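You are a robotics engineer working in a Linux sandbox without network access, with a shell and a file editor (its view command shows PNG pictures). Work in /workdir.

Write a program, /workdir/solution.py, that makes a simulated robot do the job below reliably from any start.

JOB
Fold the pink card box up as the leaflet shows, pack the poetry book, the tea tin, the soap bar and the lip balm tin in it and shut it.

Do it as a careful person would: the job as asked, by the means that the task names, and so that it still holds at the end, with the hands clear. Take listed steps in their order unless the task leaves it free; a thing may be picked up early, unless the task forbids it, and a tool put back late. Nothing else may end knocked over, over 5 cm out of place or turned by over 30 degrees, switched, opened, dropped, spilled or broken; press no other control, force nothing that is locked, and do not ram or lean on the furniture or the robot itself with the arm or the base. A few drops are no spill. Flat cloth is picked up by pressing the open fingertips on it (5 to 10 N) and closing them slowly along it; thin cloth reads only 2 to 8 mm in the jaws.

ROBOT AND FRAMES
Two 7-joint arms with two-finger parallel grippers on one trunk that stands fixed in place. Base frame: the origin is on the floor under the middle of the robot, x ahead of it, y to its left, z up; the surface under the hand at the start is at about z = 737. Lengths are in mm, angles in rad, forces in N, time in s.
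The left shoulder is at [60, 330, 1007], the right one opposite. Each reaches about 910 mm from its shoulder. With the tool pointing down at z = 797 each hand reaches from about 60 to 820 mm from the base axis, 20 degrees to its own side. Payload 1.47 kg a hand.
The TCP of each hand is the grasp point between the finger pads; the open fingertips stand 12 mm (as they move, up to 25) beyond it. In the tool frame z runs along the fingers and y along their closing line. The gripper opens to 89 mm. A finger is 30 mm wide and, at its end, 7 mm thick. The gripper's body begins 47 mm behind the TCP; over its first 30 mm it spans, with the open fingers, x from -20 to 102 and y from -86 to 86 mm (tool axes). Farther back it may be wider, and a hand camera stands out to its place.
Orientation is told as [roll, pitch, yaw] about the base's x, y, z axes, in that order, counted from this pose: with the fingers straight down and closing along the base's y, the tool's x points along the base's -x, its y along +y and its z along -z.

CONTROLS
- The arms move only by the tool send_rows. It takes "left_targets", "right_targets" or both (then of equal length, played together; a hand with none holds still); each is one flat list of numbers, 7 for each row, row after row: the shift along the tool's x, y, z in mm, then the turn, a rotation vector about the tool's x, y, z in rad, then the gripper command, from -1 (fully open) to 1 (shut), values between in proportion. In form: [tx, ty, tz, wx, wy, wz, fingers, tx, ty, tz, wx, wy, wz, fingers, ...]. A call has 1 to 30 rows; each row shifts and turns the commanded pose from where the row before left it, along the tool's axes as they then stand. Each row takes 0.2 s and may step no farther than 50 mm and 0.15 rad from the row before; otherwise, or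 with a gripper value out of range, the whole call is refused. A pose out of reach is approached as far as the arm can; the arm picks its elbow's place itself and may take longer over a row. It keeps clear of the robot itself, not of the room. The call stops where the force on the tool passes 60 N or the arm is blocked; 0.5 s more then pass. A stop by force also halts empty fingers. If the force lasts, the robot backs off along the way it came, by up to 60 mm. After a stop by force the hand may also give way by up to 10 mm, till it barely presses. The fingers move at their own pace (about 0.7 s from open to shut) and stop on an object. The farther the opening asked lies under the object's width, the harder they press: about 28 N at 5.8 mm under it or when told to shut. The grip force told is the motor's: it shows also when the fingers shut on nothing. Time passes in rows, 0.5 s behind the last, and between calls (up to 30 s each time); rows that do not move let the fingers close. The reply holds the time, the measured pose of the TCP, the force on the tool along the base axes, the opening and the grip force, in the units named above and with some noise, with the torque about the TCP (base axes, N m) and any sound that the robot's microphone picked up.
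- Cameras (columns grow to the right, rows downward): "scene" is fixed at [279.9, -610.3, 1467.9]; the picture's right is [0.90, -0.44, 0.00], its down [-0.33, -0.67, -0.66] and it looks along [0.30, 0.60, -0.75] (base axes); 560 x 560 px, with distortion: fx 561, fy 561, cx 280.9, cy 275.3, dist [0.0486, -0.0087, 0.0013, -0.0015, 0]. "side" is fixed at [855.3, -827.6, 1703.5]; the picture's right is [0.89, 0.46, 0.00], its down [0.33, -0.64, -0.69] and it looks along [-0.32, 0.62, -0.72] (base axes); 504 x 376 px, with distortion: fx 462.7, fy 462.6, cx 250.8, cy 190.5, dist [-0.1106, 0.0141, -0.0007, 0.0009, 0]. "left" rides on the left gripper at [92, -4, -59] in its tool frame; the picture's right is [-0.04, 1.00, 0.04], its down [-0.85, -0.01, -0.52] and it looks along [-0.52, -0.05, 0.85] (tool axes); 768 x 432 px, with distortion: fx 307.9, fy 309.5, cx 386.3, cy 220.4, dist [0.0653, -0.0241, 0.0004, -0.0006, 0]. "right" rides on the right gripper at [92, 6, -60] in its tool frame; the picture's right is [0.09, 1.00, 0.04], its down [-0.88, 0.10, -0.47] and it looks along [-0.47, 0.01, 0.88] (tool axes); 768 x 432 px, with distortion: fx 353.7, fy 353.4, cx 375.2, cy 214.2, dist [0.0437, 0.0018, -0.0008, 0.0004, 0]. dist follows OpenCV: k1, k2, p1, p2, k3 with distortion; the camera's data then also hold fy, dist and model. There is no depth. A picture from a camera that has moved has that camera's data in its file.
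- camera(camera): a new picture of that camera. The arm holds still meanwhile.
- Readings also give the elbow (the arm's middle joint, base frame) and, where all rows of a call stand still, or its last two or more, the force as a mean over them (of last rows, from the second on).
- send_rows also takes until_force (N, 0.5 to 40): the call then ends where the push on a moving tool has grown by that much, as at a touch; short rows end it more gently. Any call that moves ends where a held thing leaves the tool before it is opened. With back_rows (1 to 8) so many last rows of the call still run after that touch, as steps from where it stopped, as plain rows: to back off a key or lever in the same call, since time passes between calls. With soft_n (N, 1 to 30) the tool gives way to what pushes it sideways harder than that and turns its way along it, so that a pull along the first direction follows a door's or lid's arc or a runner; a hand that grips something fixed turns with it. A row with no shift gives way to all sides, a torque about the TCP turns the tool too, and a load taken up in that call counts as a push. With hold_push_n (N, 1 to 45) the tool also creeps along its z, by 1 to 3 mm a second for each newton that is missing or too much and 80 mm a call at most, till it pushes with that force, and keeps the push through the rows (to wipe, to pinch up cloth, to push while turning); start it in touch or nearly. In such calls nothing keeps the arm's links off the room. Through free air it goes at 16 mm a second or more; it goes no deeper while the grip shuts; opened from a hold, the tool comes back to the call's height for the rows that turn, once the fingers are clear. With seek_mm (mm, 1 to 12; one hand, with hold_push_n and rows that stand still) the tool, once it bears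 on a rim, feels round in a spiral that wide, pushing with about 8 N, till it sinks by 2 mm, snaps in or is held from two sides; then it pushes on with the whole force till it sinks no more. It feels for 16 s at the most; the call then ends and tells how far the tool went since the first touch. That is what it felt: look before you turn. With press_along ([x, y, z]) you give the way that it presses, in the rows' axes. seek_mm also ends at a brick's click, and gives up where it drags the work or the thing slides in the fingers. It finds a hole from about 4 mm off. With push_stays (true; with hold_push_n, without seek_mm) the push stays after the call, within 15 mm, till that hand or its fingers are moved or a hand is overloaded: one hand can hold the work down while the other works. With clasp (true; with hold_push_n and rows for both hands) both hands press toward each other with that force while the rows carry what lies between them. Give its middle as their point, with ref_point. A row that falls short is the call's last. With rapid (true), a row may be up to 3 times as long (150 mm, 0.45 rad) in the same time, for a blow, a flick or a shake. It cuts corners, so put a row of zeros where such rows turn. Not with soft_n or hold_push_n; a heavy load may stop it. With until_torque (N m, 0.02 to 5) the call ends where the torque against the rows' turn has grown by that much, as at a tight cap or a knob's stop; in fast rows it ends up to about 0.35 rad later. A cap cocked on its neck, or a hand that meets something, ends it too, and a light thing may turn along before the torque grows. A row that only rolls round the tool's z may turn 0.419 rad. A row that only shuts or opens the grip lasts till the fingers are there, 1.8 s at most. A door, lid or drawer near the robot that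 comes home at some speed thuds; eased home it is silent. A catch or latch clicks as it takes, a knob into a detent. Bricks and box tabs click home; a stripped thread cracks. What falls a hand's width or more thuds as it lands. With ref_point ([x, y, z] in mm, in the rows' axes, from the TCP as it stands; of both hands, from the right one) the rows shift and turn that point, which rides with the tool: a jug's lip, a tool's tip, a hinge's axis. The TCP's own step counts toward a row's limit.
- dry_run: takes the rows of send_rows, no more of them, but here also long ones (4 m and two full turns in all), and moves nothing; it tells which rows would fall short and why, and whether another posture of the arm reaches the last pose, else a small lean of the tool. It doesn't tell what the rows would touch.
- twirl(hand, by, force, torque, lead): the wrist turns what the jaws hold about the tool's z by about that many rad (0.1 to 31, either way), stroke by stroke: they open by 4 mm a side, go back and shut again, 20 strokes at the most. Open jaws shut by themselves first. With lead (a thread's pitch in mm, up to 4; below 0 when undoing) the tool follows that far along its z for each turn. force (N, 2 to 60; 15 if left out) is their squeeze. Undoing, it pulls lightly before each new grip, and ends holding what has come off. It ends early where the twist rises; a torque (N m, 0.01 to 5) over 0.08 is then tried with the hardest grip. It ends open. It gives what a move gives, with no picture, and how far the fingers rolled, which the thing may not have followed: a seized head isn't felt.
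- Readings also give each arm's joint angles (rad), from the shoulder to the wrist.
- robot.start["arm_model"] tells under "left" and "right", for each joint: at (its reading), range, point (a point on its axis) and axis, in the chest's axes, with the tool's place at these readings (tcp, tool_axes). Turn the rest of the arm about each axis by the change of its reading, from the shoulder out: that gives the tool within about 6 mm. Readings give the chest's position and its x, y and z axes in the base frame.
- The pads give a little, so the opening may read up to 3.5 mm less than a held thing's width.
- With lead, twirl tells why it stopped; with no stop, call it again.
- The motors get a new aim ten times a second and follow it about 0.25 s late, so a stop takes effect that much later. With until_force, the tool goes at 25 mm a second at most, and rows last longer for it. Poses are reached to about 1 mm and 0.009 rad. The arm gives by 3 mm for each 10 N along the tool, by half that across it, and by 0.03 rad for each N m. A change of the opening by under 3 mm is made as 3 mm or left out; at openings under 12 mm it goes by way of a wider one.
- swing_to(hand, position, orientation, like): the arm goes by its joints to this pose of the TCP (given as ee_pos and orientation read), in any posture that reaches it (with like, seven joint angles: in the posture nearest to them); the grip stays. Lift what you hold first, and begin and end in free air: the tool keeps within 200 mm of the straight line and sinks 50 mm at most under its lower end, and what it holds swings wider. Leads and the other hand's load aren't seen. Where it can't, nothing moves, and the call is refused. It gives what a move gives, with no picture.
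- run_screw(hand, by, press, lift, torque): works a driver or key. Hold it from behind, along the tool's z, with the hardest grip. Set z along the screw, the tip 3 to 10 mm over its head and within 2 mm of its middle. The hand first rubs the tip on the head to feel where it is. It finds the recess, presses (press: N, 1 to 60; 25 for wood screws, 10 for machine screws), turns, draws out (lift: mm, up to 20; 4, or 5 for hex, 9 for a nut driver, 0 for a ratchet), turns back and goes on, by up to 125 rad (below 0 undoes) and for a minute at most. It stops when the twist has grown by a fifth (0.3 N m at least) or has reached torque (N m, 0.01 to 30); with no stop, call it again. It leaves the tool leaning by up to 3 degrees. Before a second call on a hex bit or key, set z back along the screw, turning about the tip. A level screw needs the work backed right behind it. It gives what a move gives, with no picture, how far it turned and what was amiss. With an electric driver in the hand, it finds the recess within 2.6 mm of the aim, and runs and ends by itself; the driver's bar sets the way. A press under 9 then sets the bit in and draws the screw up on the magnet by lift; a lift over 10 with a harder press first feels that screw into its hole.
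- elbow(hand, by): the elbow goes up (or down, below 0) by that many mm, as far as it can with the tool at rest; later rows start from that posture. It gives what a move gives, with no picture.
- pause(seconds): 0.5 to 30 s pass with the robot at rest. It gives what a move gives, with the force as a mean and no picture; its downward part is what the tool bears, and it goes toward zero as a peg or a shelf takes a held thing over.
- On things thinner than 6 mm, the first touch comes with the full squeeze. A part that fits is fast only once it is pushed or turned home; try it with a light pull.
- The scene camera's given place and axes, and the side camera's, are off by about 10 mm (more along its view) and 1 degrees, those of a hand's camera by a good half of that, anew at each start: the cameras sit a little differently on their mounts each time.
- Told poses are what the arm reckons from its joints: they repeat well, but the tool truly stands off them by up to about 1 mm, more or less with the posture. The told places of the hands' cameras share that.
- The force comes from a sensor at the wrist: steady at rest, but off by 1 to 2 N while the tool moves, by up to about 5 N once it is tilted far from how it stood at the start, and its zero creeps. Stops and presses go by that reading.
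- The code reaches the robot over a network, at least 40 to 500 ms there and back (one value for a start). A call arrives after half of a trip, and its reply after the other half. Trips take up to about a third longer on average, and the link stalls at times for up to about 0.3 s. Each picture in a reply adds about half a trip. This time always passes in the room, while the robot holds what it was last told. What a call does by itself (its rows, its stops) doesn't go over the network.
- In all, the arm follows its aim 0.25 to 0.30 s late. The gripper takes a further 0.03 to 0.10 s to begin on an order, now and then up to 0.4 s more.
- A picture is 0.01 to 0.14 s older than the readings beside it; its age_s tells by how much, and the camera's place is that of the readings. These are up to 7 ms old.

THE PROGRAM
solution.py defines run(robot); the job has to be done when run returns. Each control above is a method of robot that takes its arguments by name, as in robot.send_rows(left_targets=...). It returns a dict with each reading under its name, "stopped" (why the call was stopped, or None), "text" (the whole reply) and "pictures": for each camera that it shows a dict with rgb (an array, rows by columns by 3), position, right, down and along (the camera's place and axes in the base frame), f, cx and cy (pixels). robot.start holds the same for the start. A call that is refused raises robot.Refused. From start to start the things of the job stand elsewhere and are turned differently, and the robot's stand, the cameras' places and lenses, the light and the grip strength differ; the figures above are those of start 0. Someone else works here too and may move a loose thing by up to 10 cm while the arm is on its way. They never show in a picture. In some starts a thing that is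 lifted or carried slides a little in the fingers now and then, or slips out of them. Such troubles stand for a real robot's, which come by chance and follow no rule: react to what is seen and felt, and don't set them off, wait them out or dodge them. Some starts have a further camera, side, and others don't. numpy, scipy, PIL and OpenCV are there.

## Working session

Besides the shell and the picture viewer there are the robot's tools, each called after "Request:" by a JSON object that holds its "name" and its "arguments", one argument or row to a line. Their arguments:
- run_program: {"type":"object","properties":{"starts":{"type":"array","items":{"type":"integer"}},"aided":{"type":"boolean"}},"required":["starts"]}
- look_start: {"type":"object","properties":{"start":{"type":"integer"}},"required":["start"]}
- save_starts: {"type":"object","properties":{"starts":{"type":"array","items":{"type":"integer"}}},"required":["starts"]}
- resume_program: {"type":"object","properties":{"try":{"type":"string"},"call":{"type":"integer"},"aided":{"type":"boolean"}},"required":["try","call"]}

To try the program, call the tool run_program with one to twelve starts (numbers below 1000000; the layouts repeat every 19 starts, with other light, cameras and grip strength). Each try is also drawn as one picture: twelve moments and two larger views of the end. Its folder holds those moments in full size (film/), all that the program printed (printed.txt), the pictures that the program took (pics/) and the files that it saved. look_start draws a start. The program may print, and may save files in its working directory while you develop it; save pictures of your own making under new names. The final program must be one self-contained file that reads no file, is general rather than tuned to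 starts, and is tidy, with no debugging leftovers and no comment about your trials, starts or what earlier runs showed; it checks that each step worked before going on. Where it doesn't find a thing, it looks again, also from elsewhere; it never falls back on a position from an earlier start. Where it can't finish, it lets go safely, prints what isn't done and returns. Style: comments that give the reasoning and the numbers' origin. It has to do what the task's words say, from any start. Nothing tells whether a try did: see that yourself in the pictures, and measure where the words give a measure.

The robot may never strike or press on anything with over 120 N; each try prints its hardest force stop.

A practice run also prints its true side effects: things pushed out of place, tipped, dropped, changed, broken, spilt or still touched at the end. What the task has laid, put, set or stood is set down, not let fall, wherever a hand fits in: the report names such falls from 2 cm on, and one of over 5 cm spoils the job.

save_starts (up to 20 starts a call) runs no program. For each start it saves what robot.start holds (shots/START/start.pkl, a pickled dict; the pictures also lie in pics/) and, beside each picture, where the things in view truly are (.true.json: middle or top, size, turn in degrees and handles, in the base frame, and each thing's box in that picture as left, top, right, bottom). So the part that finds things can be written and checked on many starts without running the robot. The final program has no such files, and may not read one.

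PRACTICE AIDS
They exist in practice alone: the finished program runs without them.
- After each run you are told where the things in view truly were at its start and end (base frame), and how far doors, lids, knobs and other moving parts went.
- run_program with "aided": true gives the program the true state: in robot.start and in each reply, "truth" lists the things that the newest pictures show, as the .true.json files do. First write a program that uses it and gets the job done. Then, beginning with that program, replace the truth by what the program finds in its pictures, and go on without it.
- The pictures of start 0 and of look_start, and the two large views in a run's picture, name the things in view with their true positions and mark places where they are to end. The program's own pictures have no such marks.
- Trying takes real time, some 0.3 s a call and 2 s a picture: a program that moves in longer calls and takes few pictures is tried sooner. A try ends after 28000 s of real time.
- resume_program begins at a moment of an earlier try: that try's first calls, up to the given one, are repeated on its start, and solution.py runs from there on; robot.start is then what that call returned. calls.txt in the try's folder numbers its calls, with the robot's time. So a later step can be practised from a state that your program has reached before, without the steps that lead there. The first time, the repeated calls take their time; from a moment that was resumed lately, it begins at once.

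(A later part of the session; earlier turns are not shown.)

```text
truly, parts that move: pink card box right front ear turns from 90 (shut) to 0 (open) degrees: -0 at the start, -0 to -0 on the way, -0 at the end; pink card box right side turns from 90 (shut) to 0 (open) degrees: 0 at the start, 0 to 0 on the way, 0 at the end; pink card box left back ear turns from 90 (shut) to 0 (open) degrees: 0 at the start, 0 to 0 on the way, 0 at the end; pink card box left side turns from 90 (shut) to 0 (open) degrees: 0 at the start, 0 to 0 on the way, 0 at the end; pink card box front wall turns from 90 (shut) to 0 (open) degrees: -0 at the start, -0 to -0 on the way, 0 at the end; pink card box left lid wing turns from 90 (shut) to 0 (open) degrees: 0 at the start, 0 to 0 on the way, 0 at the end; pink card box wall top turns from 90 (shut) to 0 (open) degrees: -0 at the start, -0 to -0 on the way, -0 at the end; pink card box inner wall turns from 90 (shut) to 0 (open) degrees: -0 at the start, -0 to -0 on the way, -0 at the end

start 1010: the program ran to its end; ended at 56 s after 26 calls; force stops 0; side effects: none; picture: runs/040_start1010/film.png
truly, at the start (base frame, mm): pink card box middle [594.0, -76.0, 743.0], turned -86.0 degrees; poetry book middle [645.0, -257.0, 750.0], turned -92.0 degrees; pink card box inside top [596.0, -76.0, 745.0], turned -86.0 degrees; tea tin middle [439.0, 213.0, 751.0], turned 22.0 degrees; soap bar middle [557.0, -270.0, 751.0], turned -61.0 degrees; lip balm tin middle [581.0, 238.0, 751.0], turned 17.0 degrees; pink card box left front ear middle [507.0, 46.0, 743.0], turned to -0.0 degrees (shut 90.0, open 0.0); pink card box left side middle [585.0, 52.0, 743.0], turned to 0.0 degrees (shut 90.0,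 open 0.0); pink card box inner wall middle [469.0, -85.0, 743.0], turned to -0.0 degrees (shut 90.0, open 0.0); pink card box wall top middle [494.0, -83.0, 743.0], turned to -0.0 degrees (shut 90.0, open 0.0); pink card box front wall middle [518.0, -81.0, 743.0], turned to -0.0 degrees (shut 90.0, open 0.0); pink card box left back ear middle [660.0, 57.0, 743.0], turned to 0.0 degrees (shut 90.0, open 0.0); pink card box right front ear middle [525.0, -209.0, 743.0], turned to -0.0 degrees (shut 90.0, open 0.0); pink card box right side middle [603.0, -204.0, 743.0], turned to 0.0 degrees (shut 90.0, open 0.0); pink card box back wall middle [670.0, -70.0, 743.0], turned to -0.0 degrees (shut 90.0, open 0.0); pink card box left lid wing middle [734.0, 52.0, 743.0], turned to 0.0 degrees (shut 90.0, open 0.0)
truly, at the end (base frame, mm): pink card box middle [595.0, -76.0, 743.0], turned -86.0 degrees; poetry book middle [645.0, -257.0, 750.0], turned -92.0 degrees; pink card box inside top [596.0, -75.0, 745.0], turned -86.0 degrees; tea tin middle [439.0, 213.0, 751.0], turned 22.0 degrees; soap bar middle [557.0, -270.0, 751.0], turned -61.0 degrees; lip balm tin middle [581.0, 238.0, 751.0], turned 17.0 degrees; pink card box front wall middle [519.0, -81.0, 743.0], turned to 0.0 degrees (shut 90.0, open 0.0); pink card box back wall middle [670.0, -70.0, 743.0], turned to -0.0 degrees (shut 90.0, open 0.0); pink card box wall top middle [494.0, -83.0, 743.0], turned to -0.0 degrees (shut 90.0, open 0.0); pink card box inner wall middle [470.0, -84.0, 743.0], turned to -0.0 degrees (shut 90.0, open 0.0); pink card box right side middle [604.0, -203.0, 743.0], turned to 0.0 degrees (shut 90.0, open 0.0); pink card box left side middle [585.0, 52.0, 743.0], turned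 to 0.0 degrees (shut 90.0, open 0.0); pink card box lid middle [740.0, -65.0, 743.0], turned to 0.0 degrees (shut 90.0, open 0.0); pink card box right front ear middle [526.0, -209.0, 743.0], turned to 0.0 degrees (shut 90.0, open 0.0); pink card box right back ear middle [679.0, -198.0, 743.0], turned to 0.0 degrees (shut 90.0, open 0.0); pink card box left front ear middle [508.0, 47.0, 743.0], turned to 0.0 degrees (shut 90.0, open 0.0)
truly, parts that move: pink card box left front ear turns from 90 (shut) to 0 (open) degrees: -0 at the start, -0 to -0 on the way, 0 at the end; pink card box left side turns from 90 (shut) to 0 (open) degrees: 0 at the start, 0 to 0 on the way, 0 at the end; pink card box inner wall turns from 90 (shut) to 0 (open) degrees: -0 at the start, -0 to -0 on the way, -0 at the end; pink card box wall top turns from 90 (shut) to 0 (open) degrees: -0 at the start, -0 to -0 on the way, -0 at the end; pink card box front wall turns from 90 (shut) to 0 (open) degrees: -0 at the start, -0 to -0 on the way, 0 at the end; pink card box left back ear turns from 90 (shut) to 0 (open) degrees: 0 at the start, 0 to 0 on the way, 0 at the end; pink card box right front ear turns from 90 (shut) to 0 (open) degrees: -0 at the start, -0 to -0 on the way, 0 at the end; pink card box right side turns from 90 (shut) to 0 (open) degrees: 0 at the start, 0 to 0 on the way, 0 at the end

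start 1011: the program ran to its end; ended at 52 s after 27 calls; force stops 0; side effects: none; picture: runs/040_start1011/film.png
truly, at the start (base frame, mm): pink card box middle [435.0, 70.0, 736.0], turned -113.0 degrees; poetry book middle [458.0, -167.0, 743.0], turned -122.0 degrees; pink card box inside top [436.0, 69.0, 738.0], turned -113.0 degrees; tea tin middle [408.0, 299.0, 744.0], turned 49.0 degrees; soap bar middle [575.0, -262.0, 744.0], turned 122.0 degrees; lip balm tin middle [287.0, 251.0, 744.0], turned 115.0 degrees; pink card box right back ear middle [455.0, -77.0, 736.0], turned to 0.0 degrees (shut 90.0, open 0.0); pink card box right lid wing middle [527.0, -96.0, 736.0], turned to 0.0 degrees (shut 90.0, open 0.0); pink card box right side middle [385.0, -48.0, 736.0], turned to 0.0 degrees (shut 90.0, open 0.0); pink card box right front ear middle [314.0, -18.0, 736.0], turned to -0.0 degrees (shut 90.0, open 0.0); pink card box back wall middle [505.0, 41.0, 736.0], turned to -0.0 degrees (shut 90.0, open 0.0); pink card box left front ear middle [412.0, 218.0, 736.0], turned to -0.0 degrees (shut 90.0, open 0.0); pink card box lid middle [570.0, 13.0, 736.0], turned to -0.0 degrees (shut 90.0, open 0.0); small bulb middle [442.0, -377.0, 759.0], turned -86.0 degrees; battery middle [486.0, -373.0, 752.0], turned -86.0 degrees; lamp stem middle [568.0, -367.0, 794.0], turned -86.0 degrees
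truly, at the end (base frame, mm): pink card box middle [435.0, 70.0, 736.0], turned -113.0 degrees; poetry book middle [458.0, -167.0, 743.0], turned -122.0 degrees; pink card box inside top [437.0, 70.0, 738.0], turned -113.0 degrees; tea tin middle [408.0, 299.0, 744.0], turned 49.0 degrees; soap bar middle [575.0, -262.0, 744.0], turned 122.0 degrees; lip balm tin middle [287.0, 251.0, 744.0], turned 115.0 degrees; pink card box back wall middle [505.0, 41.0, 736.0], turned to 0.0 degrees (shut 90.0, open 0.0); pink card box front wall middle [365.0, 100.0, 736.0], turned to 0.0 degrees (shut 90.0, open 0.0); pink card box wall top middle [342.0, 109.0, 736.0], turned to -0.0 degrees (shut 90.0, open 0.0); pink card box inner wall middle [320.0, 119.0, 736.0], turned to -0.0 degrees (shut 90.0, open 0.0); pink card box right side middle [386.0, -48.0, 736.0], turned to 0.0 degrees (shut 90.0, open 0.0); pink card box left side middle [485.0, 189.0, 736.0], turned to 0.0 degrees (shut 90.0, open 0.0); pink card box lid middle [570.0, 14.0, 736.0], turned to -0.0 degrees (shut 90.0, open 0.0); pink card box right back ear middle [455.0, -77.0, 736.0], turned to 0.0 degrees (shut 90.0, open 0.0); pink card box right front ear middle [314.0, -18.0, 736.0], turned to 0.0 degrees (shut 90.0, open 0.0); pink card box left back ear middle [554.0, 159.0, 736.0], turned to 0.0 degrees (shut 90.0, open 0.0)
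truly, parts that move: pink card box right back ear turns from 90 (shut) to 0 (open) degrees: 0 at the start, 0 to 0 on the way, 0 at the end; pink card box right lid wing turns from 90 (shut) to 0 (open) degrees: 0 at the start, 0 to 0 on the way, 0 at the end; pink card box right side turns from 90 (shut) to 0 (open) degrees: 0 at the start, 0 to 0 on the way, 0 at the end; pink card box right front ear turns from 90 (shut) to 0 (open) degrees: -0 at the start, -0 to -0 on the way, 0 at the end; pink card box back wall turns from 90 (shut) to 0 (open) degrees: -0 at the start, -0 to -0 on the way, 0 at the end; pink card box left front ear turns from 90 (shut) to 0 (open) degrees: -0 at the start, -0 to -0 on the way, -0 at the end; pink card box lid turns from 90 (shut) to 0 (open) degrees: -0 at the start, -0 to -0 on the way, -0 at the end; pink card box inner wall turns from 90 (shut) to 0 (open) degrees: -0 at the start, -0 to -0 on the way, -0 at the end

start 1012: the program ran to its end; ended at 55 s after 27 calls; force stops 0; side effects: none; picture: runs/040_start1012/film.png
truly, at the start (base frame, mm): pink card box middle [409.0, 73.0, 742.0], turned -75.0 degrees; poetry book middle [432.0, -162.0, 748.0], turned 66.0 degrees; pink card box inside top [411.0, 73.0, 743.0], turned -75.0 degrees; tea tin middle [550.0, 352.0, 749.0], turned -125.0 degrees; soap bar middle [542.0, -181.0, 749.0], turned -103.0 degrees; lip balm tin middle [395.0, 289.0, 749.0], turned 175.0 degrees; pink card box right side middle [442.0, -51.0, 742.0], turned to 0.0 degrees (shut 90.0, open 0.0); pink card box right back ear middle [514.0, -32.0, 742.0], turned to 0.0 degrees (shut 90.0, open 0.0); pink card box right front ear middle [366.0, -71.0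, 742.0], turned to -0.0 degrees (shut 90.0, open 0.0); pink card box left back ear middle [449.0, 215.0, 742.0], turned to 0.0 degrees (shut 90.0, open 0.0); pink card box left side middle [377.0, 197.0, 742.0], turned to 0.0 degrees (shut 90.0, open 0.0); pink card box right lid wing middle [583.0, -3.0, 742.0], turned to 0.0 degrees (shut 90.0, open 0.0); pink card box left lid wing middle [523.0, 224.0, 742.0], turned to 0.0 degrees (shut 90.0, open 0.0); pink card box back wall middle [482.0, 92.0, 742.0], turned to -0.0 degrees (shut 90.0, open 0.0); pink card box front wall middle [336.0, 53.0, 742.0], turned to -0.0 degrees (shut 90.0, open 0.0); pink card box wall top middle [312.0, 47.0, 742.0], turned to -0.0 degrees (shut 90.0, open 0.0)
truly, at the end (base frame, mm): pink card box middle [409.0, 73.0, 742.0], turned -75.0 degrees; poetry book middle [432.0, -162.0, 748.0], turned 66.0 degrees; pink card box inside top [411.0, 74.0, 743.0], turned -75.0 degrees; tea tin middle [550.0, 352.0, 749.0], turned -125.0 degrees; soap bar middle [542.0, -181.0, 749.0], turned -103.0 degrees; lip balm tin middle [395.0, 289.0, 749.0], turned 175.0 degrees; pink card box front wall middle [336.0, 54.0, 742.0], turned to 0.0 degrees (shut 90.0, open 0.0); pink card box back wall middle [483.0, 92.0, 742.0], turned to -0.0 degrees (shut 90.0, open 0.0); pink card box wall top middle [312.0, 48.0, 742.0], turned to -0.0 degrees (shut 90.0, open 0.0); pink card box inner wall middle [289.0, 41.0, 742.0], turned to -0.0 degrees (shut 90.0, open 0.0); pink card box right side middle [442.0, -51.0, 742.0], turned to 0.0 degrees (shut 90.0, open 0.0); pink card box left side middle [377.0, 197.0, 742.0], turned to 0.0 degrees (shut 90.0, open 0.0); pink card box lid middle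 [551.0, 110.0, 742.0], turned to 0.0 degrees (shut 90.0, open 0.0); pink card box right back ear middle [515.0, -32.0, 742.0], turned to 0.0 degrees (shut 90.0, open 0.0); pink card box left back ear middle [450.0, 216.0, 742.0], turned to 0.0 degrees (shut 90.0, open 0.0); pink card box right front ear middle [367.0, -70.0, 742.0], turned to 0.0 degrees (shut 90.0, open 0.0)
truly, parts that move: pink card box right side turns from 90 (shut) to 0 (open) degrees: 0 at the start, 0 to 0 on the way, 0 at the end; pink card box right back ear turns from 90 (shut) to 0 (open) degrees: 0 at the start, 0 to 0 on the way, 0 at the end; pink card box right front ear turns from 90 (shut) to 0 (open) degrees: -0 at the start, -0 to -0 on the way, 0 at the end; pink card box left back ear turns from 90 (shut) to 0 (open) degrees: 0 at the start, 0 to 0 on the way, 0 at the end; pink card box left side turns from 90 (shut) to 0 (open) degrees: 0 at the start, 0 to 0 on the way, 0 at the end; pink card box right lid wing turns from 90 (shut) to 0 (open) degrees: 0 at the start, 0 to 0 on the way, 0 at the end; pink card box left lid wing turns from 90 (shut) to 0 (open) degrees: 0 at the start, 0 to 0 on the way, 0 at the end; pink card box back wall turns from 90 (shut) to 0 (open) degrees: -0 at the start, -0 to -0 on the way, -0 at the end

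start 1013: the program ran to its end; ended at 55 s after 28 calls; force stops 0; side effects: none; picture: runs/040_start1013/film.png
truly, at the start (base frame, mm): pink card box middle [529.0, -1.0, 733.0], turned 101.0 degrees; poetry book middle [481.0, -230.0, 740.0], turned -77.0 degrees; pink card box inside top [527.0, -1.0, 734.0], turned 101.0 degrees; tea tin middle [648.0, 235.0, 741.0], turned -51.0 degrees; soap bar middle [513.0, 287.0, 741.0], turned -55.0 degrees; lip balm tin middle [572.0, -203.0, 740.0], turned -77.0 degrees; pink card box right front ear middle [581.0, 140.0, 733.0], turned to -0.0 degrees (shut 90.0, open 0.0); pink card box right side middle [505.0, 125.0, 733.0], turned to 0.0 degrees (shut 90.0, open 0.0); pink card box left back ear middle [479.0, -141.0, 733.0], turned to 0.0 degrees (shut 90.0, open 0.0); pink card box left lid wing middle [405.0, -144.0, 733.0], turned to 0.0 degrees (shut 90.0, open 0.0); pink card box left side middle [553.0, -127.0, 733.0], turned to 0.0 degrees (shut 90.0, open 0.0); pink card box right back ear middle [431.0, 111.0, 733.0], turned to 0.0 degrees (shut 90.0, open 0.0); small bulb middle [457.0, -414.0, 757.0], turned -128.0 degrees; pink card box wall top middle [628.0, 18.0, 733.0], turned to -0.0 degrees (shut 90.0, open 0.0); pink card box front wall middle [603.0, 14.0, 733.0], turned to -0.0 degrees (shut 90.0, open 0.0); pink card box inner wall middle [652.0, 23.0, 733.0], turned to -0.0 degrees (shut 90.0, open 0.0)
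truly, at the end (base frame, mm): pink card box middle [529.0, -1.0, 733.0], turned 101.0 degrees; poetry book middle [481.0, -230.0, 740.0], turned -77.0 degrees; pink card box inside top [528.0, -1.0, 734.0], turned 101.0 degrees; tea tin middle [648.0, 235.0, 741.0], turned -51.0 degrees; soap bar middle [513.0, 287.0, 741.0], turned -55.0 degrees; lip balm tin middle [572.0, -203.0, 740.0], turned -77.0 degrees; pink card box back wall middle [455.0, -15.0, 733.0], turned to -0.0 degrees (shut 90.0, open 0.0); pink card box front wall middle [604.0, 14.0, 733.0], turned to 0.0 degrees (shut 90.0, open 0.0); pink card box wall top middle [628.0, 18.0, 733.0], turned to -0.0 degrees (shut 90.0, open 0.0); pink card box inner wall middle [652.0, 23.0, 733.0], turned to -0.0 degrees (shut 90.0, open 0.0); pink card box left side middle [554.0, -127.0, 733.0], turned to 0.0 degrees (shut 90.0, open 0.0); pink card box right side middle [505.0, 125.0, 733.0], turned to 0.0 degrees (shut 90.0, open 0.0); pink card box lid middle [386.0, -28.0, 733.0], turned to 0.0 degrees (shut 90.0, open 0.0); pink card box left back ear middle [480.0, -140.0, 733.0], turned to 0.0 degrees (shut 90.0, open 0.0); pink card box right back ear middle [431.0, 111.0, 733.0], turned to 0.0 degrees (shut 90.0, open 0.0); pink card box left front ear middle [630.0, -112.0, 733.0], turned to 0.0 degrees (shut 90.0, open 0.0)
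truly, parts that move: pink card box right front ear turns from 90 (shut) to 0 (open) degrees: -0 at the start, -0 to -0 on the way, 0 at the end; pink card box right side turns from 90 (shut) to 0 (open) degrees: 0 at the start, 0 to 0 on the way, 0 at the end; pink card box left back ear turns from 90 (shut) to 0 (open) degrees: 0 at the start, 0 to 0 on the way, 0 at the end; pink card box left lid wing turns from 90 (shut) to 0 (open) degrees: 0 at the start, 0 to 0 on the way, 0 at the end; pink card box left side turns from 90 (shut) to 0 (open) degrees: 0 at the start, 0 to 0 on the way, 0 at the end; pink card box right back ear turns from 90 (shut) to 0 (open) degrees: 0 at the start, 0 to 0 on the way, 0 at the end; pink card box wall top turns from 90 (shut) to 0 (open) degrees: -0 at the start, -0 to -0 on the way, -0 at the end; pink card box front wall turns from 90 (shut) to 0 (open) degrees: -0 at the start, -0 to -0 on the way, 0 at the end

start 1014: the program ran to its end; ended at 67 s after 27 calls; force stops 0; side effects: none; picture: runs/040_start1014/film.png
truly, at the start (base frame, mm): pink card box middle [507.0, -36.0, 742.0], turned 161.0 degrees; poetry book middle [445.0, -321.0, 749.0], turned 70.0 degrees; pink card box inside top [506.0, -38.0, 743.0], turned 161.0 degrees; tea tin middle [482.0, 175.0, 750.0], turned -41.0 degrees; soap bar middle [388.0, 292.0, 748.0], turned 3.0 degrees; lip balm tin middle [302.0, -151.0, 749.0], turned -167.0 degrees; pink card box lid flap middle [438.0, -237.0, 742.0], turned to 0.0 degrees (shut 90.0, open 0.0); pink card box lid middle [459.0, -175.0, 742.0], turned to -0.0 degrees (shut 90.0, open 0.0); pink card box left lid wing middle [569.0, -215.0, 742.0], turned to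 0.0 degrees (shut 90.0, open 0.0); pink card box back wall middle [482.0, -108.0, 742.0], turned to -0.0 degrees (shut 90.0, open 0.0); pink card box right front ear middle [411.0, 79.0, 742.0], turned to -0.0 degrees (shut 90.0, open 0.0); pink card box right lid wing middle [347.0, -139.0, 742.0], turned to 0.0 degrees (shut 90.0, open 0.0); pink card box left back ear middle [603.0, -149.0, 742.0], turned to 0.0 degrees (shut 90.0, open 0.0); pink card box inner wall middle [547.0, 82.0, 742.0], turned to -0.0 degrees (shut 90.0, open 0.0); pink card box wall top middle [539.0, 59.0, 742.0], turned to -0.0 degrees (shut 90.0, open 0.0); pink card box front wall middle [531.0, 35.0, 742.0], turned to -0.0 degrees (shut 90.0, open 0.0)
truly, at the end (base frame, mm): pink card box middle [507.0, -36.0, 742.0], turned 161.0 degrees; poetry book middle [445.0, -321.0, 749.0], turned 70.0 degrees; pink card box inside top [507.0, -38.0, 743.0], turned 161.0 degrees; tea tin middle [482.0, 175.0, 750.0], turned -41.0 degrees; soap bar middle [388.0, 292.0, 748.0], turned 3.0 degrees; lip balm tin middle [302.0, -151.0, 749.0], turned -167.0 degrees; pink card box back wall middle [483.0, -108.0, 742.0], turned to -0.0 degrees (shut 90.0, open 0.0); pink card box front wall middle [532.0, 36.0, 742.0], turned to 0.0 degrees (shut 90.0, open 0.0); pink card box wall top middle [540.0, 59.0, 742.0], turned to -0.0 degrees (shut 90.0, open 0.0); pink card box inner wall middle [548.0, 82.0, 742.0], turned to -0.0 degrees (shut 90.0, open 0.0); pink card box right side middle [386.0, 6.0, 742.0], turned to 0.0 degrees (shut 90.0, open 0.0); pink card box left side middle [628.0, -78.0, 742.0], turned to 0.0 degrees (shut 90.0, open 0.0); pink card box lid middle [460.0, -174.0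, 742.0], turned to 0.0 degrees (shut 90.0, open 0.0); pink card box right back ear middle [362.0, -66.0, 742.0], turned to 0.0 degrees (shut 90.0, open 0.0); pink card box left back ear middle [604.0, -149.0, 742.0], turned to 0.0 degrees (shut 90.0, open 0.0); pink card box right front ear middle [412.0, 79.0, 742.0], turned to 0.0 degrees (shut 90.0, open 0.0)
truly, parts that move: pink card box lid flap turns from 90 (shut) to 0 (open) degrees: 0 at the start, 0 to 0 on the way, 0 at the end; pink card box lid turns from 90 (shut) to 0 (open) degrees: -0 at the start, -0 to -0 on the way, 0 at the end; pink card box left lid wing turns from 90 (shut) to 0 (open) degrees: 0 at the start, 0 to 0 on the way, 0 at the end; pink card box back wall turns from 90 (shut) to 0 (open) degrees: -0 at the start, -0 to -0 on the way, -0 at the end; pink card box right front ear turns from 90 (shut) to 0 (open) degrees: -0 at the start, -0 to -0 on the way, 0 at the end; pink card box right lid wing turns from 90 (shut) to 0 (open) degrees: 0 at the start, 0 to 0 on the way, 0 at the end; pink card box left back ear turns from 90 (shut) to 0 (open) degrees: 0 at the start, 0 to 0 on the way, 0 at the end; pink card box inner wall turns from 90 (shut) to 0 (open) degrees: -0 at the start, -0 to -0 on the way, -0 at the end

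start 1015: the program ran to its end; ended at 47 s after 27 calls; force stops 0; side effects: none; picture: runs/040_start1015/film.png
truly, at the start (base frame, mm): pink card box middle [544.0, -5.0, 741.0], turned -43.0 degrees; poetry book middle [354.0, 166.0, 749.0], turned -162.0 degrees; pink card box inside top [545.0, -3.0, 743.0], turned -43.0 degrees; tea tin middle [757.0, -145.0, 749.0], turned -76.0 degrees; soap bar middle [622.0, -219.0, 748.0], turned -66.0 degrees; lip balm tin middle [450.0, 206.0, 749.0], turned -107.0 degrees; pink card box inner wall middle [460.0, -97.0, 741.0], turned to -0.0 degrees (shut 90.0, open 0.0); pink card box wall top middle [476.0, -79.0, 741.0], turned to -0.0 degrees (shut 90.0, open 0.0); pink card box front wall middle [493.0, -60.0, 741.0], turned to -0.0 degrees (shut 90.0, open 0.0); pink card box right front ear middle [586.0, -148.0, 741.0], turned to -0.0 degrees (shut 90.0, open 0.0); pink card box left side middle [450.0, 82.0, 741.0], turned to 0.0 degrees (shut 90.0, open 0.0); pink card box left front ear middle [397.0, 25.0, 741.0], turned to -0.0 degrees (shut 90.0, open 0.0); pink card box left back ear middle [501.0, 137.0, 741.0], turned to 0.0 degrees (shut 90.0, open 0.0); pink card box right side middle [639.0, -91.0, 741.0], turned to 0.0 degrees (shut 90.0, open 0.0); pink card box left lid wing middle [558.0, 184.0, 741.0], turned to 0.0 degrees (shut 90.0, open 0.0); pink card box back wall middle [596.0, 51.0, 741.0], turned to -0.0 degrees (shut 90.0, open 0.0)
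truly, at the end (base frame, mm): pink card box middle [544.0, -5.0, 741.0], turned -43.0 degrees; poetry book middle [354.0, 166.0, 749.0], turned -162.0 degrees; pink card box inside top [545.0, -3.0, 743.0], turned -43.0 degrees; tea tin middle [757.0, -145.0, 749.0], turned -76.0 degrees; soap bar middle [622.0, -219.0, 748.0], turned -66.0 degrees; lip balm tin middle [450.0, 206.0, 749.0], turned -107.0 degrees; pink card box back wall middle [596.0, 51.0, 741.0], turned to 0.0 degrees (shut 90.0, open 0.0); pink card box front wall middle [493.0, -60.0, 741.0], turned to -0.0 degrees (shut 90.0, open 0.0); pink card box wall top middle [476.0, -79.0, 741.0], turned to 0.0 degrees (shut 90.0, open 0.0); pink card box inner wall middle [460.0, -97.0, 741.0], turned to 0.0 degrees (shut 90.0, open 0.0); pink card box right side middle [639.0, -91.0, 741.0], turned to 0.0 degrees (shut 90.0, open 0.0); pink card box left side middle [450.0, 82.0, 741.0], turned to 0.0 degrees (shut 90.0, open 0.0); pink card box lid middle [643.0, 103.0, 741.0], turned to -0.0 degrees (shut 90.0, open 0.0); pink card box right back ear middle [689.0, -36.0, 741.0], turned to 0.0 degrees (shut 90.0, open 0.0); pink card box left back ear middle [501.0, 137.0, 741.0], turned to 0.0 degrees (shut 90.0, open 0.0); pink card box right front ear middle [586.0, -148.0, 741.0], turned to -0.0 degrees (shut 90.0, open 0.0)
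truly, parts that move: pink card box inner wall turns from 90 (shut) to 0 (open) degrees: -0 at the start, -0 to -0 on the way, 0 at the end; pink card box wall top turns from 90 (shut) to 0 (open) degrees: -0 at the start, -0 to -0 on the way, 0 at the end; pink card box front wall turns from 90 (shut) to 0 (open) degrees: -0 at the start, -0 to -0 on the way, -0 at the end; pink card box right front ear turns from 90 (shut) to 0 (open) degrees: -0 at the start, -0 to -0 on the way, -0 at the end; pink card box left side turns from 90 (shut) to 0 (open) degrees: 0 at the start, 0 to 0 on the way, 0 at the end; pink card box left front ear turns from 90 (shut) to 0 (open) degrees: -0 at the start, -0 to -0 on the way, -0 at the end; pink card box left back ear turns from 90 (shut) to 0 (open) degrees: 0 at the start, 0 to 0 on the way, 0 at the end; pink card box right side turns from 90 (shut) to 0 (open) degrees: 0 at the start, 0 to 0 on the way, 0 at the end

start 1019: the program ran to its end; ended at 41 s after 25 calls; force stops 0; side effects: none; picture: runs/040_start1019/film.png
truly, at the start (base frame, mm): pink card box middle [559.0, 35.0, 736.0], turned -40.0 degrees; poetry book middle [379.0, 172.0, 742.0], turned 151.0 degrees; pink card box inside top [560.0, 37.0, 737.0], turned -40.0 degrees; tea tin middle [723.0, -121.0, 744.0], turned -178.0 degrees; soap bar middle [447.0, 230.0, 744.0], turned 116.0 degrees; lip balm tin middle [809.0, -106.0, 743.0], turned -137.0 degrees; pink card box left side middle [461.0, 118.0, 736.0], turned to 0.0 degrees (shut 90.0, open 0.0); pink card box left back ear middle [509.0, 175.0, 736.0], turned to 0.0 degrees (shut 90.0, open 0.0); pink card box left front ear middle [411.0, 58.0, 736.0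], turned to -0.0 degrees (shut 90.0, open 0.0); pink card box inner wall middle [478.0, -60.0, 736.0], turned to -0.0 degrees (shut 90.0, open 0.0); pink card box left lid wing middle [565.0, 225.0, 736.0], turned to 0.0 degrees (shut 90.0, open 0.0); pink card box wall top middle [494.0, -42.0, 736.0], turned to -0.0 degrees (shut 90.0, open 0.0); pink card box front wall middle [510.0, -23.0, 736.0], turned to -0.0 degrees (shut 90.0, open 0.0); pink card box right front ear middle [606.0, -107.0, 736.0], turned to -0.0 degrees (shut 90.0, open 0.0); pink card box back wall middle [607.0, 93.0, 736.0], turned to -0.0 degrees (shut 90.0, open 0.0); pink card box lid middle [653.0, 147.0, 736.0], turned to -0.0 degrees (shut 90.0, open 0.0)
truly, at the end (base frame, mm): pink card box middle [559.0, 35.0, 736.0], turned -40.0 degrees; poetry book middle [379.0, 172.0, 742.0], turned 151.0 degrees; pink card box inside top [560.0, 37.0, 737.0], turned -40.0 degrees; tea tin middle [723.0, -121.0, 744.0], turned -178.0 degrees; soap bar middle [447.0, 230.0, 744.0], turned 116.0 degrees; lip balm tin middle [809.0, -106.0, 743.0], turned -137.0 degrees; pink card box front wall middle [510.0, -23.0, 736.0], turned to 0.0 degrees (shut 90.0, open 0.0); pink card box back wall middle [608.0, 93.0, 736.0], turned to -0.0 degrees (shut 90.0, open 0.0); pink card box wall top middle [494.0, -42.0, 736.0], turned to -0.0 degrees (shut 90.0, open 0.0); pink card box inner wall middle [478.0, -60.0, 736.0], turned to -0.0 degrees (shut 90.0, open 0.0); pink card box right side middle [657.0, -47.0, 736.0], turned to 0.0 degrees (shut 90.0, open 0.0); pink card box left side middle [461.0, 118.0, 736.0], turned to 0.0 degrees (shut 90.0, open 0.0); pink card box lid middle [653.0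, 147.0, 736.0], turned to 0.0 degrees (shut 90.0, open 0.0); pink card box right back ear middle [705.0, 10.0, 736.0], turned to 0.0 degrees (shut 90.0, open 0.0); pink card box right front ear middle [606.0, -107.0, 736.0], turned to 0.0 degrees (shut 90.0, open 0.0); pink card box left back ear middle [509.0, 175.0, 736.0], turned to 0.0 degrees (shut 90.0, open 0.0)
truly, parts that move: pink card box left side turns from 90 (shut) to 0 (open) degrees: 0 at the start, 0 to 0 on the way, 0 at the end; pink card box left back ear turns from 90 (shut) to 0 (open) degrees: 0 at the start, 0 to 0 on the way, 0 at the end; pink card box left front ear turns from 90 (shut) to 0 (open) degrees: -0 at the start, -0 to -0 on the way, 0 at the end; pink card box inner wall turns from 90 (shut) to 0 (open) degrees: -0 at the start, -0 to -0 on the way, -0 at the end; pink card box left lid wing turns from 90 (shut) to 0 (open) degrees: 0 at the start, 0 to 0 on the way, 0 at the end; pink card box wall top turns from 90 (shut) to 0 (open) degrees: -0 at the start, -0 to -0 on the way, -0 at the end; pink card box front wall turns from 90 (shut) to 0 (open) degrees: -0 at the start, -0 to -0 on the way, 0 at the end; pink card box right front ear turns from 90 (shut) to 0 (open) degrees: -0 at the start, -0 to -0 on the way, 0 at the end

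start 1020: the program ran to its end; ended at 37 s after 25 calls; force stops 0; side effects: none; picture: runs/040_start1020/film.png
truly, at the start (base frame, mm): pink card box middle [549.0, -23.0, 748.0], turned -60.0 degrees; poetry book middle [538.0, 226.0, 755.0], turned -14.0 degrees; pink card box inside top [551.0, -22.0, 750.0], turned -60.0 degrees; tea tin middle [629.0, 256.0, 756.0], turned 122.0 degrees; soap bar middle [538.0, -250.0, 755.0], turned -36.0 degrees; lip balm tin middle [666.0, -191.0, 755.0], turned 126.0 degrees; pink card box right front ear middle [546.0, -173.0, 748.0], turned to -0.0 degrees (shut 90.0, open 0.0); pink card box inner wall middle [441.0, -85.0, 748.0], turned to -0.0 degrees (shut 90.0, open 0.0); pink card box wall top middle [462.0, -73.0, 748.0], turned to -0.0 degrees (shut 90.0, open 0.0); pink card box front wall middle [484.0, -61.0, 748.0], turned to -0.0 degrees (shut 90.0, open 0.0); pink card box left side middle [485.0, 88.0, 748.0], turned to 0.0 degrees (shut 90.0, open 0.0); pink card box right side middle [613.0, -134.0, 748.0], turned to 0.0 degrees (shut 90.0, open 0.0); pink card box left front ear middle [418.0, 49.0, 748.0], turned to -0.0 degrees (shut 90.0, open 0.0); pink card box left back ear middle [551.0, 125.0, 748.0], turned to 0.0 degrees (shut 90.0, open 0.0); pink card box left lid wing middle [620.0, 153.0, 748.0], turned to 0.0 degrees (shut 90.0, open 0.0); pink card box right back ear middle [678.0, -96.0, 748.0], turned to 0.0 degrees (shut 90.0, open 0.0)
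truly, at the end (base frame, mm): pink card box middle [549.0, -23.0, 748.0], turned -60.0 degrees; poetry book middle [538.0, 226.0, 755.0], turned -14.0 degrees; pink card box inside top [551.0, -22.0, 750.0], turned -60.0 degrees; tea tin middle [629.0, 256.0, 756.0], turned 122.0 degrees; soap bar middle [538.0, -250.0, 755.0], turned -36.0 degrees; lip balm tin middle [666.0, -191.0, 755.0], turned 126.0 degrees; pink card box front wall middle [484.0, -61.0, 748.0], turned to 0.0 degrees (shut 90.0, open 0.0); pink card box back wall middle [615.0, 15.0, 748.0], turned to 0.0 degrees (shut 90.0, open 0.0); pink card box wall top middle [462.0, -73.0, 748.0], turned to -0.0 degrees (shut 90.0, open 0.0); pink card box inner wall middle [441.0, -85.0, 748.0], turned to -0.0 degrees (shut 90.0, open 0.0); pink card box left side middle [485.0, 88.0, 748.0], turned to 0.0 degrees (shut 90.0, open 0.0); pink card box right side middle [613.0, -134.0, 748.0], turned to 0.0 degrees (shut 90.0, open 0.0); pink card box lid middle [676.0, 50.0, 748.0], turned to 0.0 degrees (shut 90.0, open 0.0); pink card box left back ear middle [551.0, 125.0, 748.0], turned to 0.0 degrees (shut 90.0, open 0.0); pink card box left front ear middle [418.0, 49.0, 748.0], turned to 0.0 degrees (shut 90.0, open 0.0); pink card box right back ear middle [678.0, -96.0, 748.0], turned to 0.0 degrees (shut 90.0, open 0.0)
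truly, parts that move: pink card box right front ear turns from 90 (shut) to 0 (open) degrees: -0 at the start, -0 to -0 on the way, 0 at the end; pink card box inner wall turns from 90 (shut) to 0 (open) degrees: -0 at the start, -0 to -0 on the way, -0 at the end; pink card box wall top turns from 90 (shut) to 0 (open) degrees: -0 at the start, -0 to -0 on the way, -0 at the end; pink card box front wall turns from 90 (shut) to 0 (open) degrees: -0 at the start, -0 to -0 on the way, 0 at the end; pink card box left side turns from 90 (shut) to 0 (open) degrees: 0 at the start, 0 to 0 on the way, 0 at the end; pink card box right side turns from 90 (shut) to 0 (open) degrees: 0 at the start, 0 to 0 on the way, 0 at the end; pink card box left front ear turns from 90 (shut) to 0 (open) degrees: -0 at the start, -0 to -0 on the way, 0 at the end; pink card box left back ear turns from 90 (shut) to 0 (open) degrees: 0 at the start, 0 to 0 on the way, 0 at the end

start 1025: the program ran to its end; ended at 48 s after 26 calls; force stops 0; side effects: none; picture: runs/040_start1025/film.png
truly, at the start (base frame, mm): pink card box middle [474.0, 68.0, 749.0], turned 156.0 degrees; poetry book middle [353.0, 274.0, 757.0], turned -130.0 degrees; pink card box inside top [473.0, 66.0, 750.0], turned 156.0 degrees; tea tin middle [607.0, -157.0, 757.0], turned -115.0 degrees; soap bar middle [435.0, -212.0, 756.0], turned 70.0 degrees; lip balm tin middle [340.0, 378.0, 756.0], turned -46.0 degrees; pink card box right front ear middle [389.0, 191.0, 749.0], turned to -0.0 degrees (shut 90.0, open 0.0); pink card box lid flap middle [387.0, -126.0, 749.0], turned to 0.0 degrees (shut 90.0, open 0.0); pink card box lid middle [414.0, -66.0, 749.0], turned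 to -0.0 degrees (shut 90.0, open 0.0); pink card box right side middle [357.0, 120.0, 749.0], turned to 0.0 degrees (shut 90.0, open 0.0); pink card box inner wall middle [525.0, 182.0, 749.0], turned to -0.0 degrees (shut 90.0, open 0.0); pink card box wall top middle [515.0, 160.0, 749.0], turned to -0.0 degrees (shut 90.0, open 0.0); pink card box right lid wing middle [306.0, -20.0, 749.0], turned to 0.0 degrees (shut 90.0, open 0.0); pink card box front wall middle [505.0, 137.0, 749.0], turned to -0.0 degrees (shut 90.0, open 0.0); pink card box back wall middle [443.0, -1.0, 749.0], turned to -0.0 degrees (shut 90.0, open 0.0); pink card box left lid wing middle [520.0, -116.0, 749.0], turned to 0.0 degrees (shut 90.0, open 0.0)
truly, at the end (base frame, mm): pink card box middle [474.0, 68.0, 749.0], turned 156.0 degrees; poetry book middle [353.0, 274.0, 757.0], turned -130.0 degrees; pink card box inside top [474.0, 67.0, 750.0], turned 156.0 degrees; tea tin middle [607.0, -157.0, 757.0], turned -115.0 degrees; soap bar middle [435.0, -212.0, 756.0], turned 70.0 degrees; lip balm tin middle [340.0, 378.0, 756.0], turned -46.0 degrees; pink card box back wall middle [443.0, -1.0, 749.0], turned to 0.0 degrees (shut 90.0, open 0.0); pink card box front wall middle [505.0, 137.0, 749.0], turned to 0.0 degrees (shut 90.0, open 0.0); pink card box wall top middle [515.0, 160.0, 749.0], turned to -0.0 degrees (shut 90.0, open 0.0); pink card box inner wall middle [525.0, 182.0, 749.0], turned to -0.0 degrees (shut 90.0, open 0.0); pink card box left side middle [591.0, 16.0, 749.0], turned to 0.0 degrees (shut 90.0, open 0.0); pink card box right side middle [357.0, 120.0, 749.0], turned to 0.0 degrees (shut 90.0, open 0.0); pink card box lid middle [415.0, -65.0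, 749.0], turned to -0.0 degrees (shut 90.0, open 0.0); pink card box left back ear middle [560.0, -53.0, 749.0], turned to 0.0 degrees (shut 90.0, open 0.0); pink card box right back ear middle [327.0, 52.0, 749.0], turned to 0.0 degrees (shut 90.0, open 0.0); pink card box left front ear middle [623.0, 87.0, 749.0], turned to 0.0 degrees (shut 90.0, open 0.0)
truly, parts that move: pink card box right front ear turns from 90 (shut) to 0 (open) degrees: -0 at the start, -0 to -0 on the way, -0 at the end; pink card box lid flap turns from 90 (shut) to 0 (open) degrees: 0 at the start, 0 to 0 on the way, 0 at the end; pink card box lid turns from 90 (shut) to 0 (open) degrees: -0 at the start, -0 to -0 on the way, -0 at the end; pink card box right side turns from 90 (shut) to 0 (open) degrees: 0 at the start, 0 to 0 on the way, 0 at the end; pink card box inner wall turns from 90 (shut) to 0 (open) degrees: -0 at the start, -0 to -0 on the way, -0 at the end; pink card box wall top turns from 90 (shut) to 0 (open) degrees: -0 at the start, -0 to -0 on the way, -0 at the end; pink card box right lid wing turns from 90 (shut) to 0 (open) degrees: 0 at the start, 0 to 0 on the way, 0 at the end; pink card box front wall turns from 90 (shut) to 0 (open) degrees: -0 at the start, -0 to -0 on the way, 0 at the end
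```

```bash
cd /workdir && for d in runs/040*; do echo $d $(grep -E "touch \[" $d/log.txt | tr -s ' ' | tr '\n' ' ') $(grep -E "^[ABC] " $d/log.txt| tr '\n' ' '); done; cat runs/040_start1007/log.txt; python - <<'E'
import pickle,cv2,numpy as np
R=[]
for n in (1007,1019):
    s=pickle.load(open(f'runs/040_start{n}/survey.pkl','rb'))
    for h in ('left','right'):
        R.append(np.hstack([cv2.resize(s[t+h]['rgb'][...,::-1],None,fx=.66,fy=.66,interpolation=cv2.INTER_AREA) for t in 'ACB']))
cv2.imwrite('/tmp/v.png',np.vstack(R))
E
```

```text
runs/040_start1007 touch [-0.6 0.5 3.4] [-0.2 0. 0.5] touch [0.5 0.2 3.6] [ 0. -0.1 0.4] A True 2.2 C True 8.9 B True 12.7
runs/040_start1008 touch [ 0.3 -1.3 3.3] [0.1 0.1 0.4] touch [ 0.3 -1.3 3.3] [0. 0.1 0.4] A True 2.4 C True 8.4 B True 12.3
runs/040_start1009 touch [-0.3 0.4 3.1] [0.2 0.3 0.4] touch [-0.3 0.3 3.1] [0.2 0. 0.1] A True 3.0 C True 9.7 B True 13.8
runs/040_start1010 touch [0.6 0.9 2.9] [0.3 0.4 0.5] touch [0.6 0.9 3. ] [0.2 0.2 0.3] A True 2.3 C True 9.2 B True 13.3
runs/040_start1011 touch [-0.7 1.3 2.7] [0. 0.2 0.5] touch [-0.5 1.3 2.7] [-0.1 0.1 0.1] A True 2.4 C True 8.9 B True 13.0
runs/040_start1012 touch [-0.1 1.7 3.5] [ 0.2 -0.1 0.6] touch [-0.2 1.6 3.5] [ 0.2 -0.2 0.5] A True 2.4 C True 8.7 B True 12.3
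runs/040_start1013 touch [0.5 0.2 3.4] [0. 0. 0.8] touch [-0.3 0.7 3.7] [-0.1 0.1 0.2] A True 3.2 C True 10.8 B True 15.6
runs/040_start1014 touch [-0.9 -0.9 3.5] [0.1 0. 0.8] touch [-0.5 0.3 3.6] [0.2 0. 0.6] A True 2.5 C True 10.2 B True 15.6
runs/040_start1015 touch [0.9 0.4 1.8] [0.1 0. 0.5] touch [1. 0.3 1.9] [0.3 0.2 0.3] A True 2.3 C True 8.8 B True 12.7
runs/040_start1019 touch [0.3 1.4 3.4] [0.2 0. 0.7] touch [0.3 1.4 3.4] [0.1 0.1 0.6] A True 2.5 C True 9.8 B True 14.2
runs/040_start1020 touch [1.2 0.2 3.1] [-0.1 -0.1 0.6] touch [1.2 0.2 3.2] [-0.1 0.1 0.4] A True 2.2 C True 8.3 B True 12.3
runs/040_start1025 touch [-0.2 -0.5 3.1] [-0.2 -0.4 0.7] touch [-0.8 0.3 3.5] [-0.1 -0.1 0.2] A True 2.3 C True 10.1 B True 14.2
A True 2.2
C True 8.9
B True 12.7
poetry book None [671. 244. 745.] [671.0, 244.0, 745.0]
tea tin True [ 458. -300.  747.] [458.0, -300.0, 747.0]
  fly miss {'right': np.float64(2.3)}
soap bar True [406. 211. 746.] [406.0, 211.0, 746.0]
lip balm tin None [ 625. -289.  746.] [625.0, -289.0, 746.0]
  fly miss {'right': np.float64(2.2)}
  [27] TEXT stopped in row 14 (right hand): the force on the tool changed by as much as was asked; the commanded pose now lies on the row's line, as far along as the tool got
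touch [-0.6  0.5  3.4] [-0.2  0.   0.5]
touch [0.5 0.2 3.6] [ 0.  -0.1  0.4]
```

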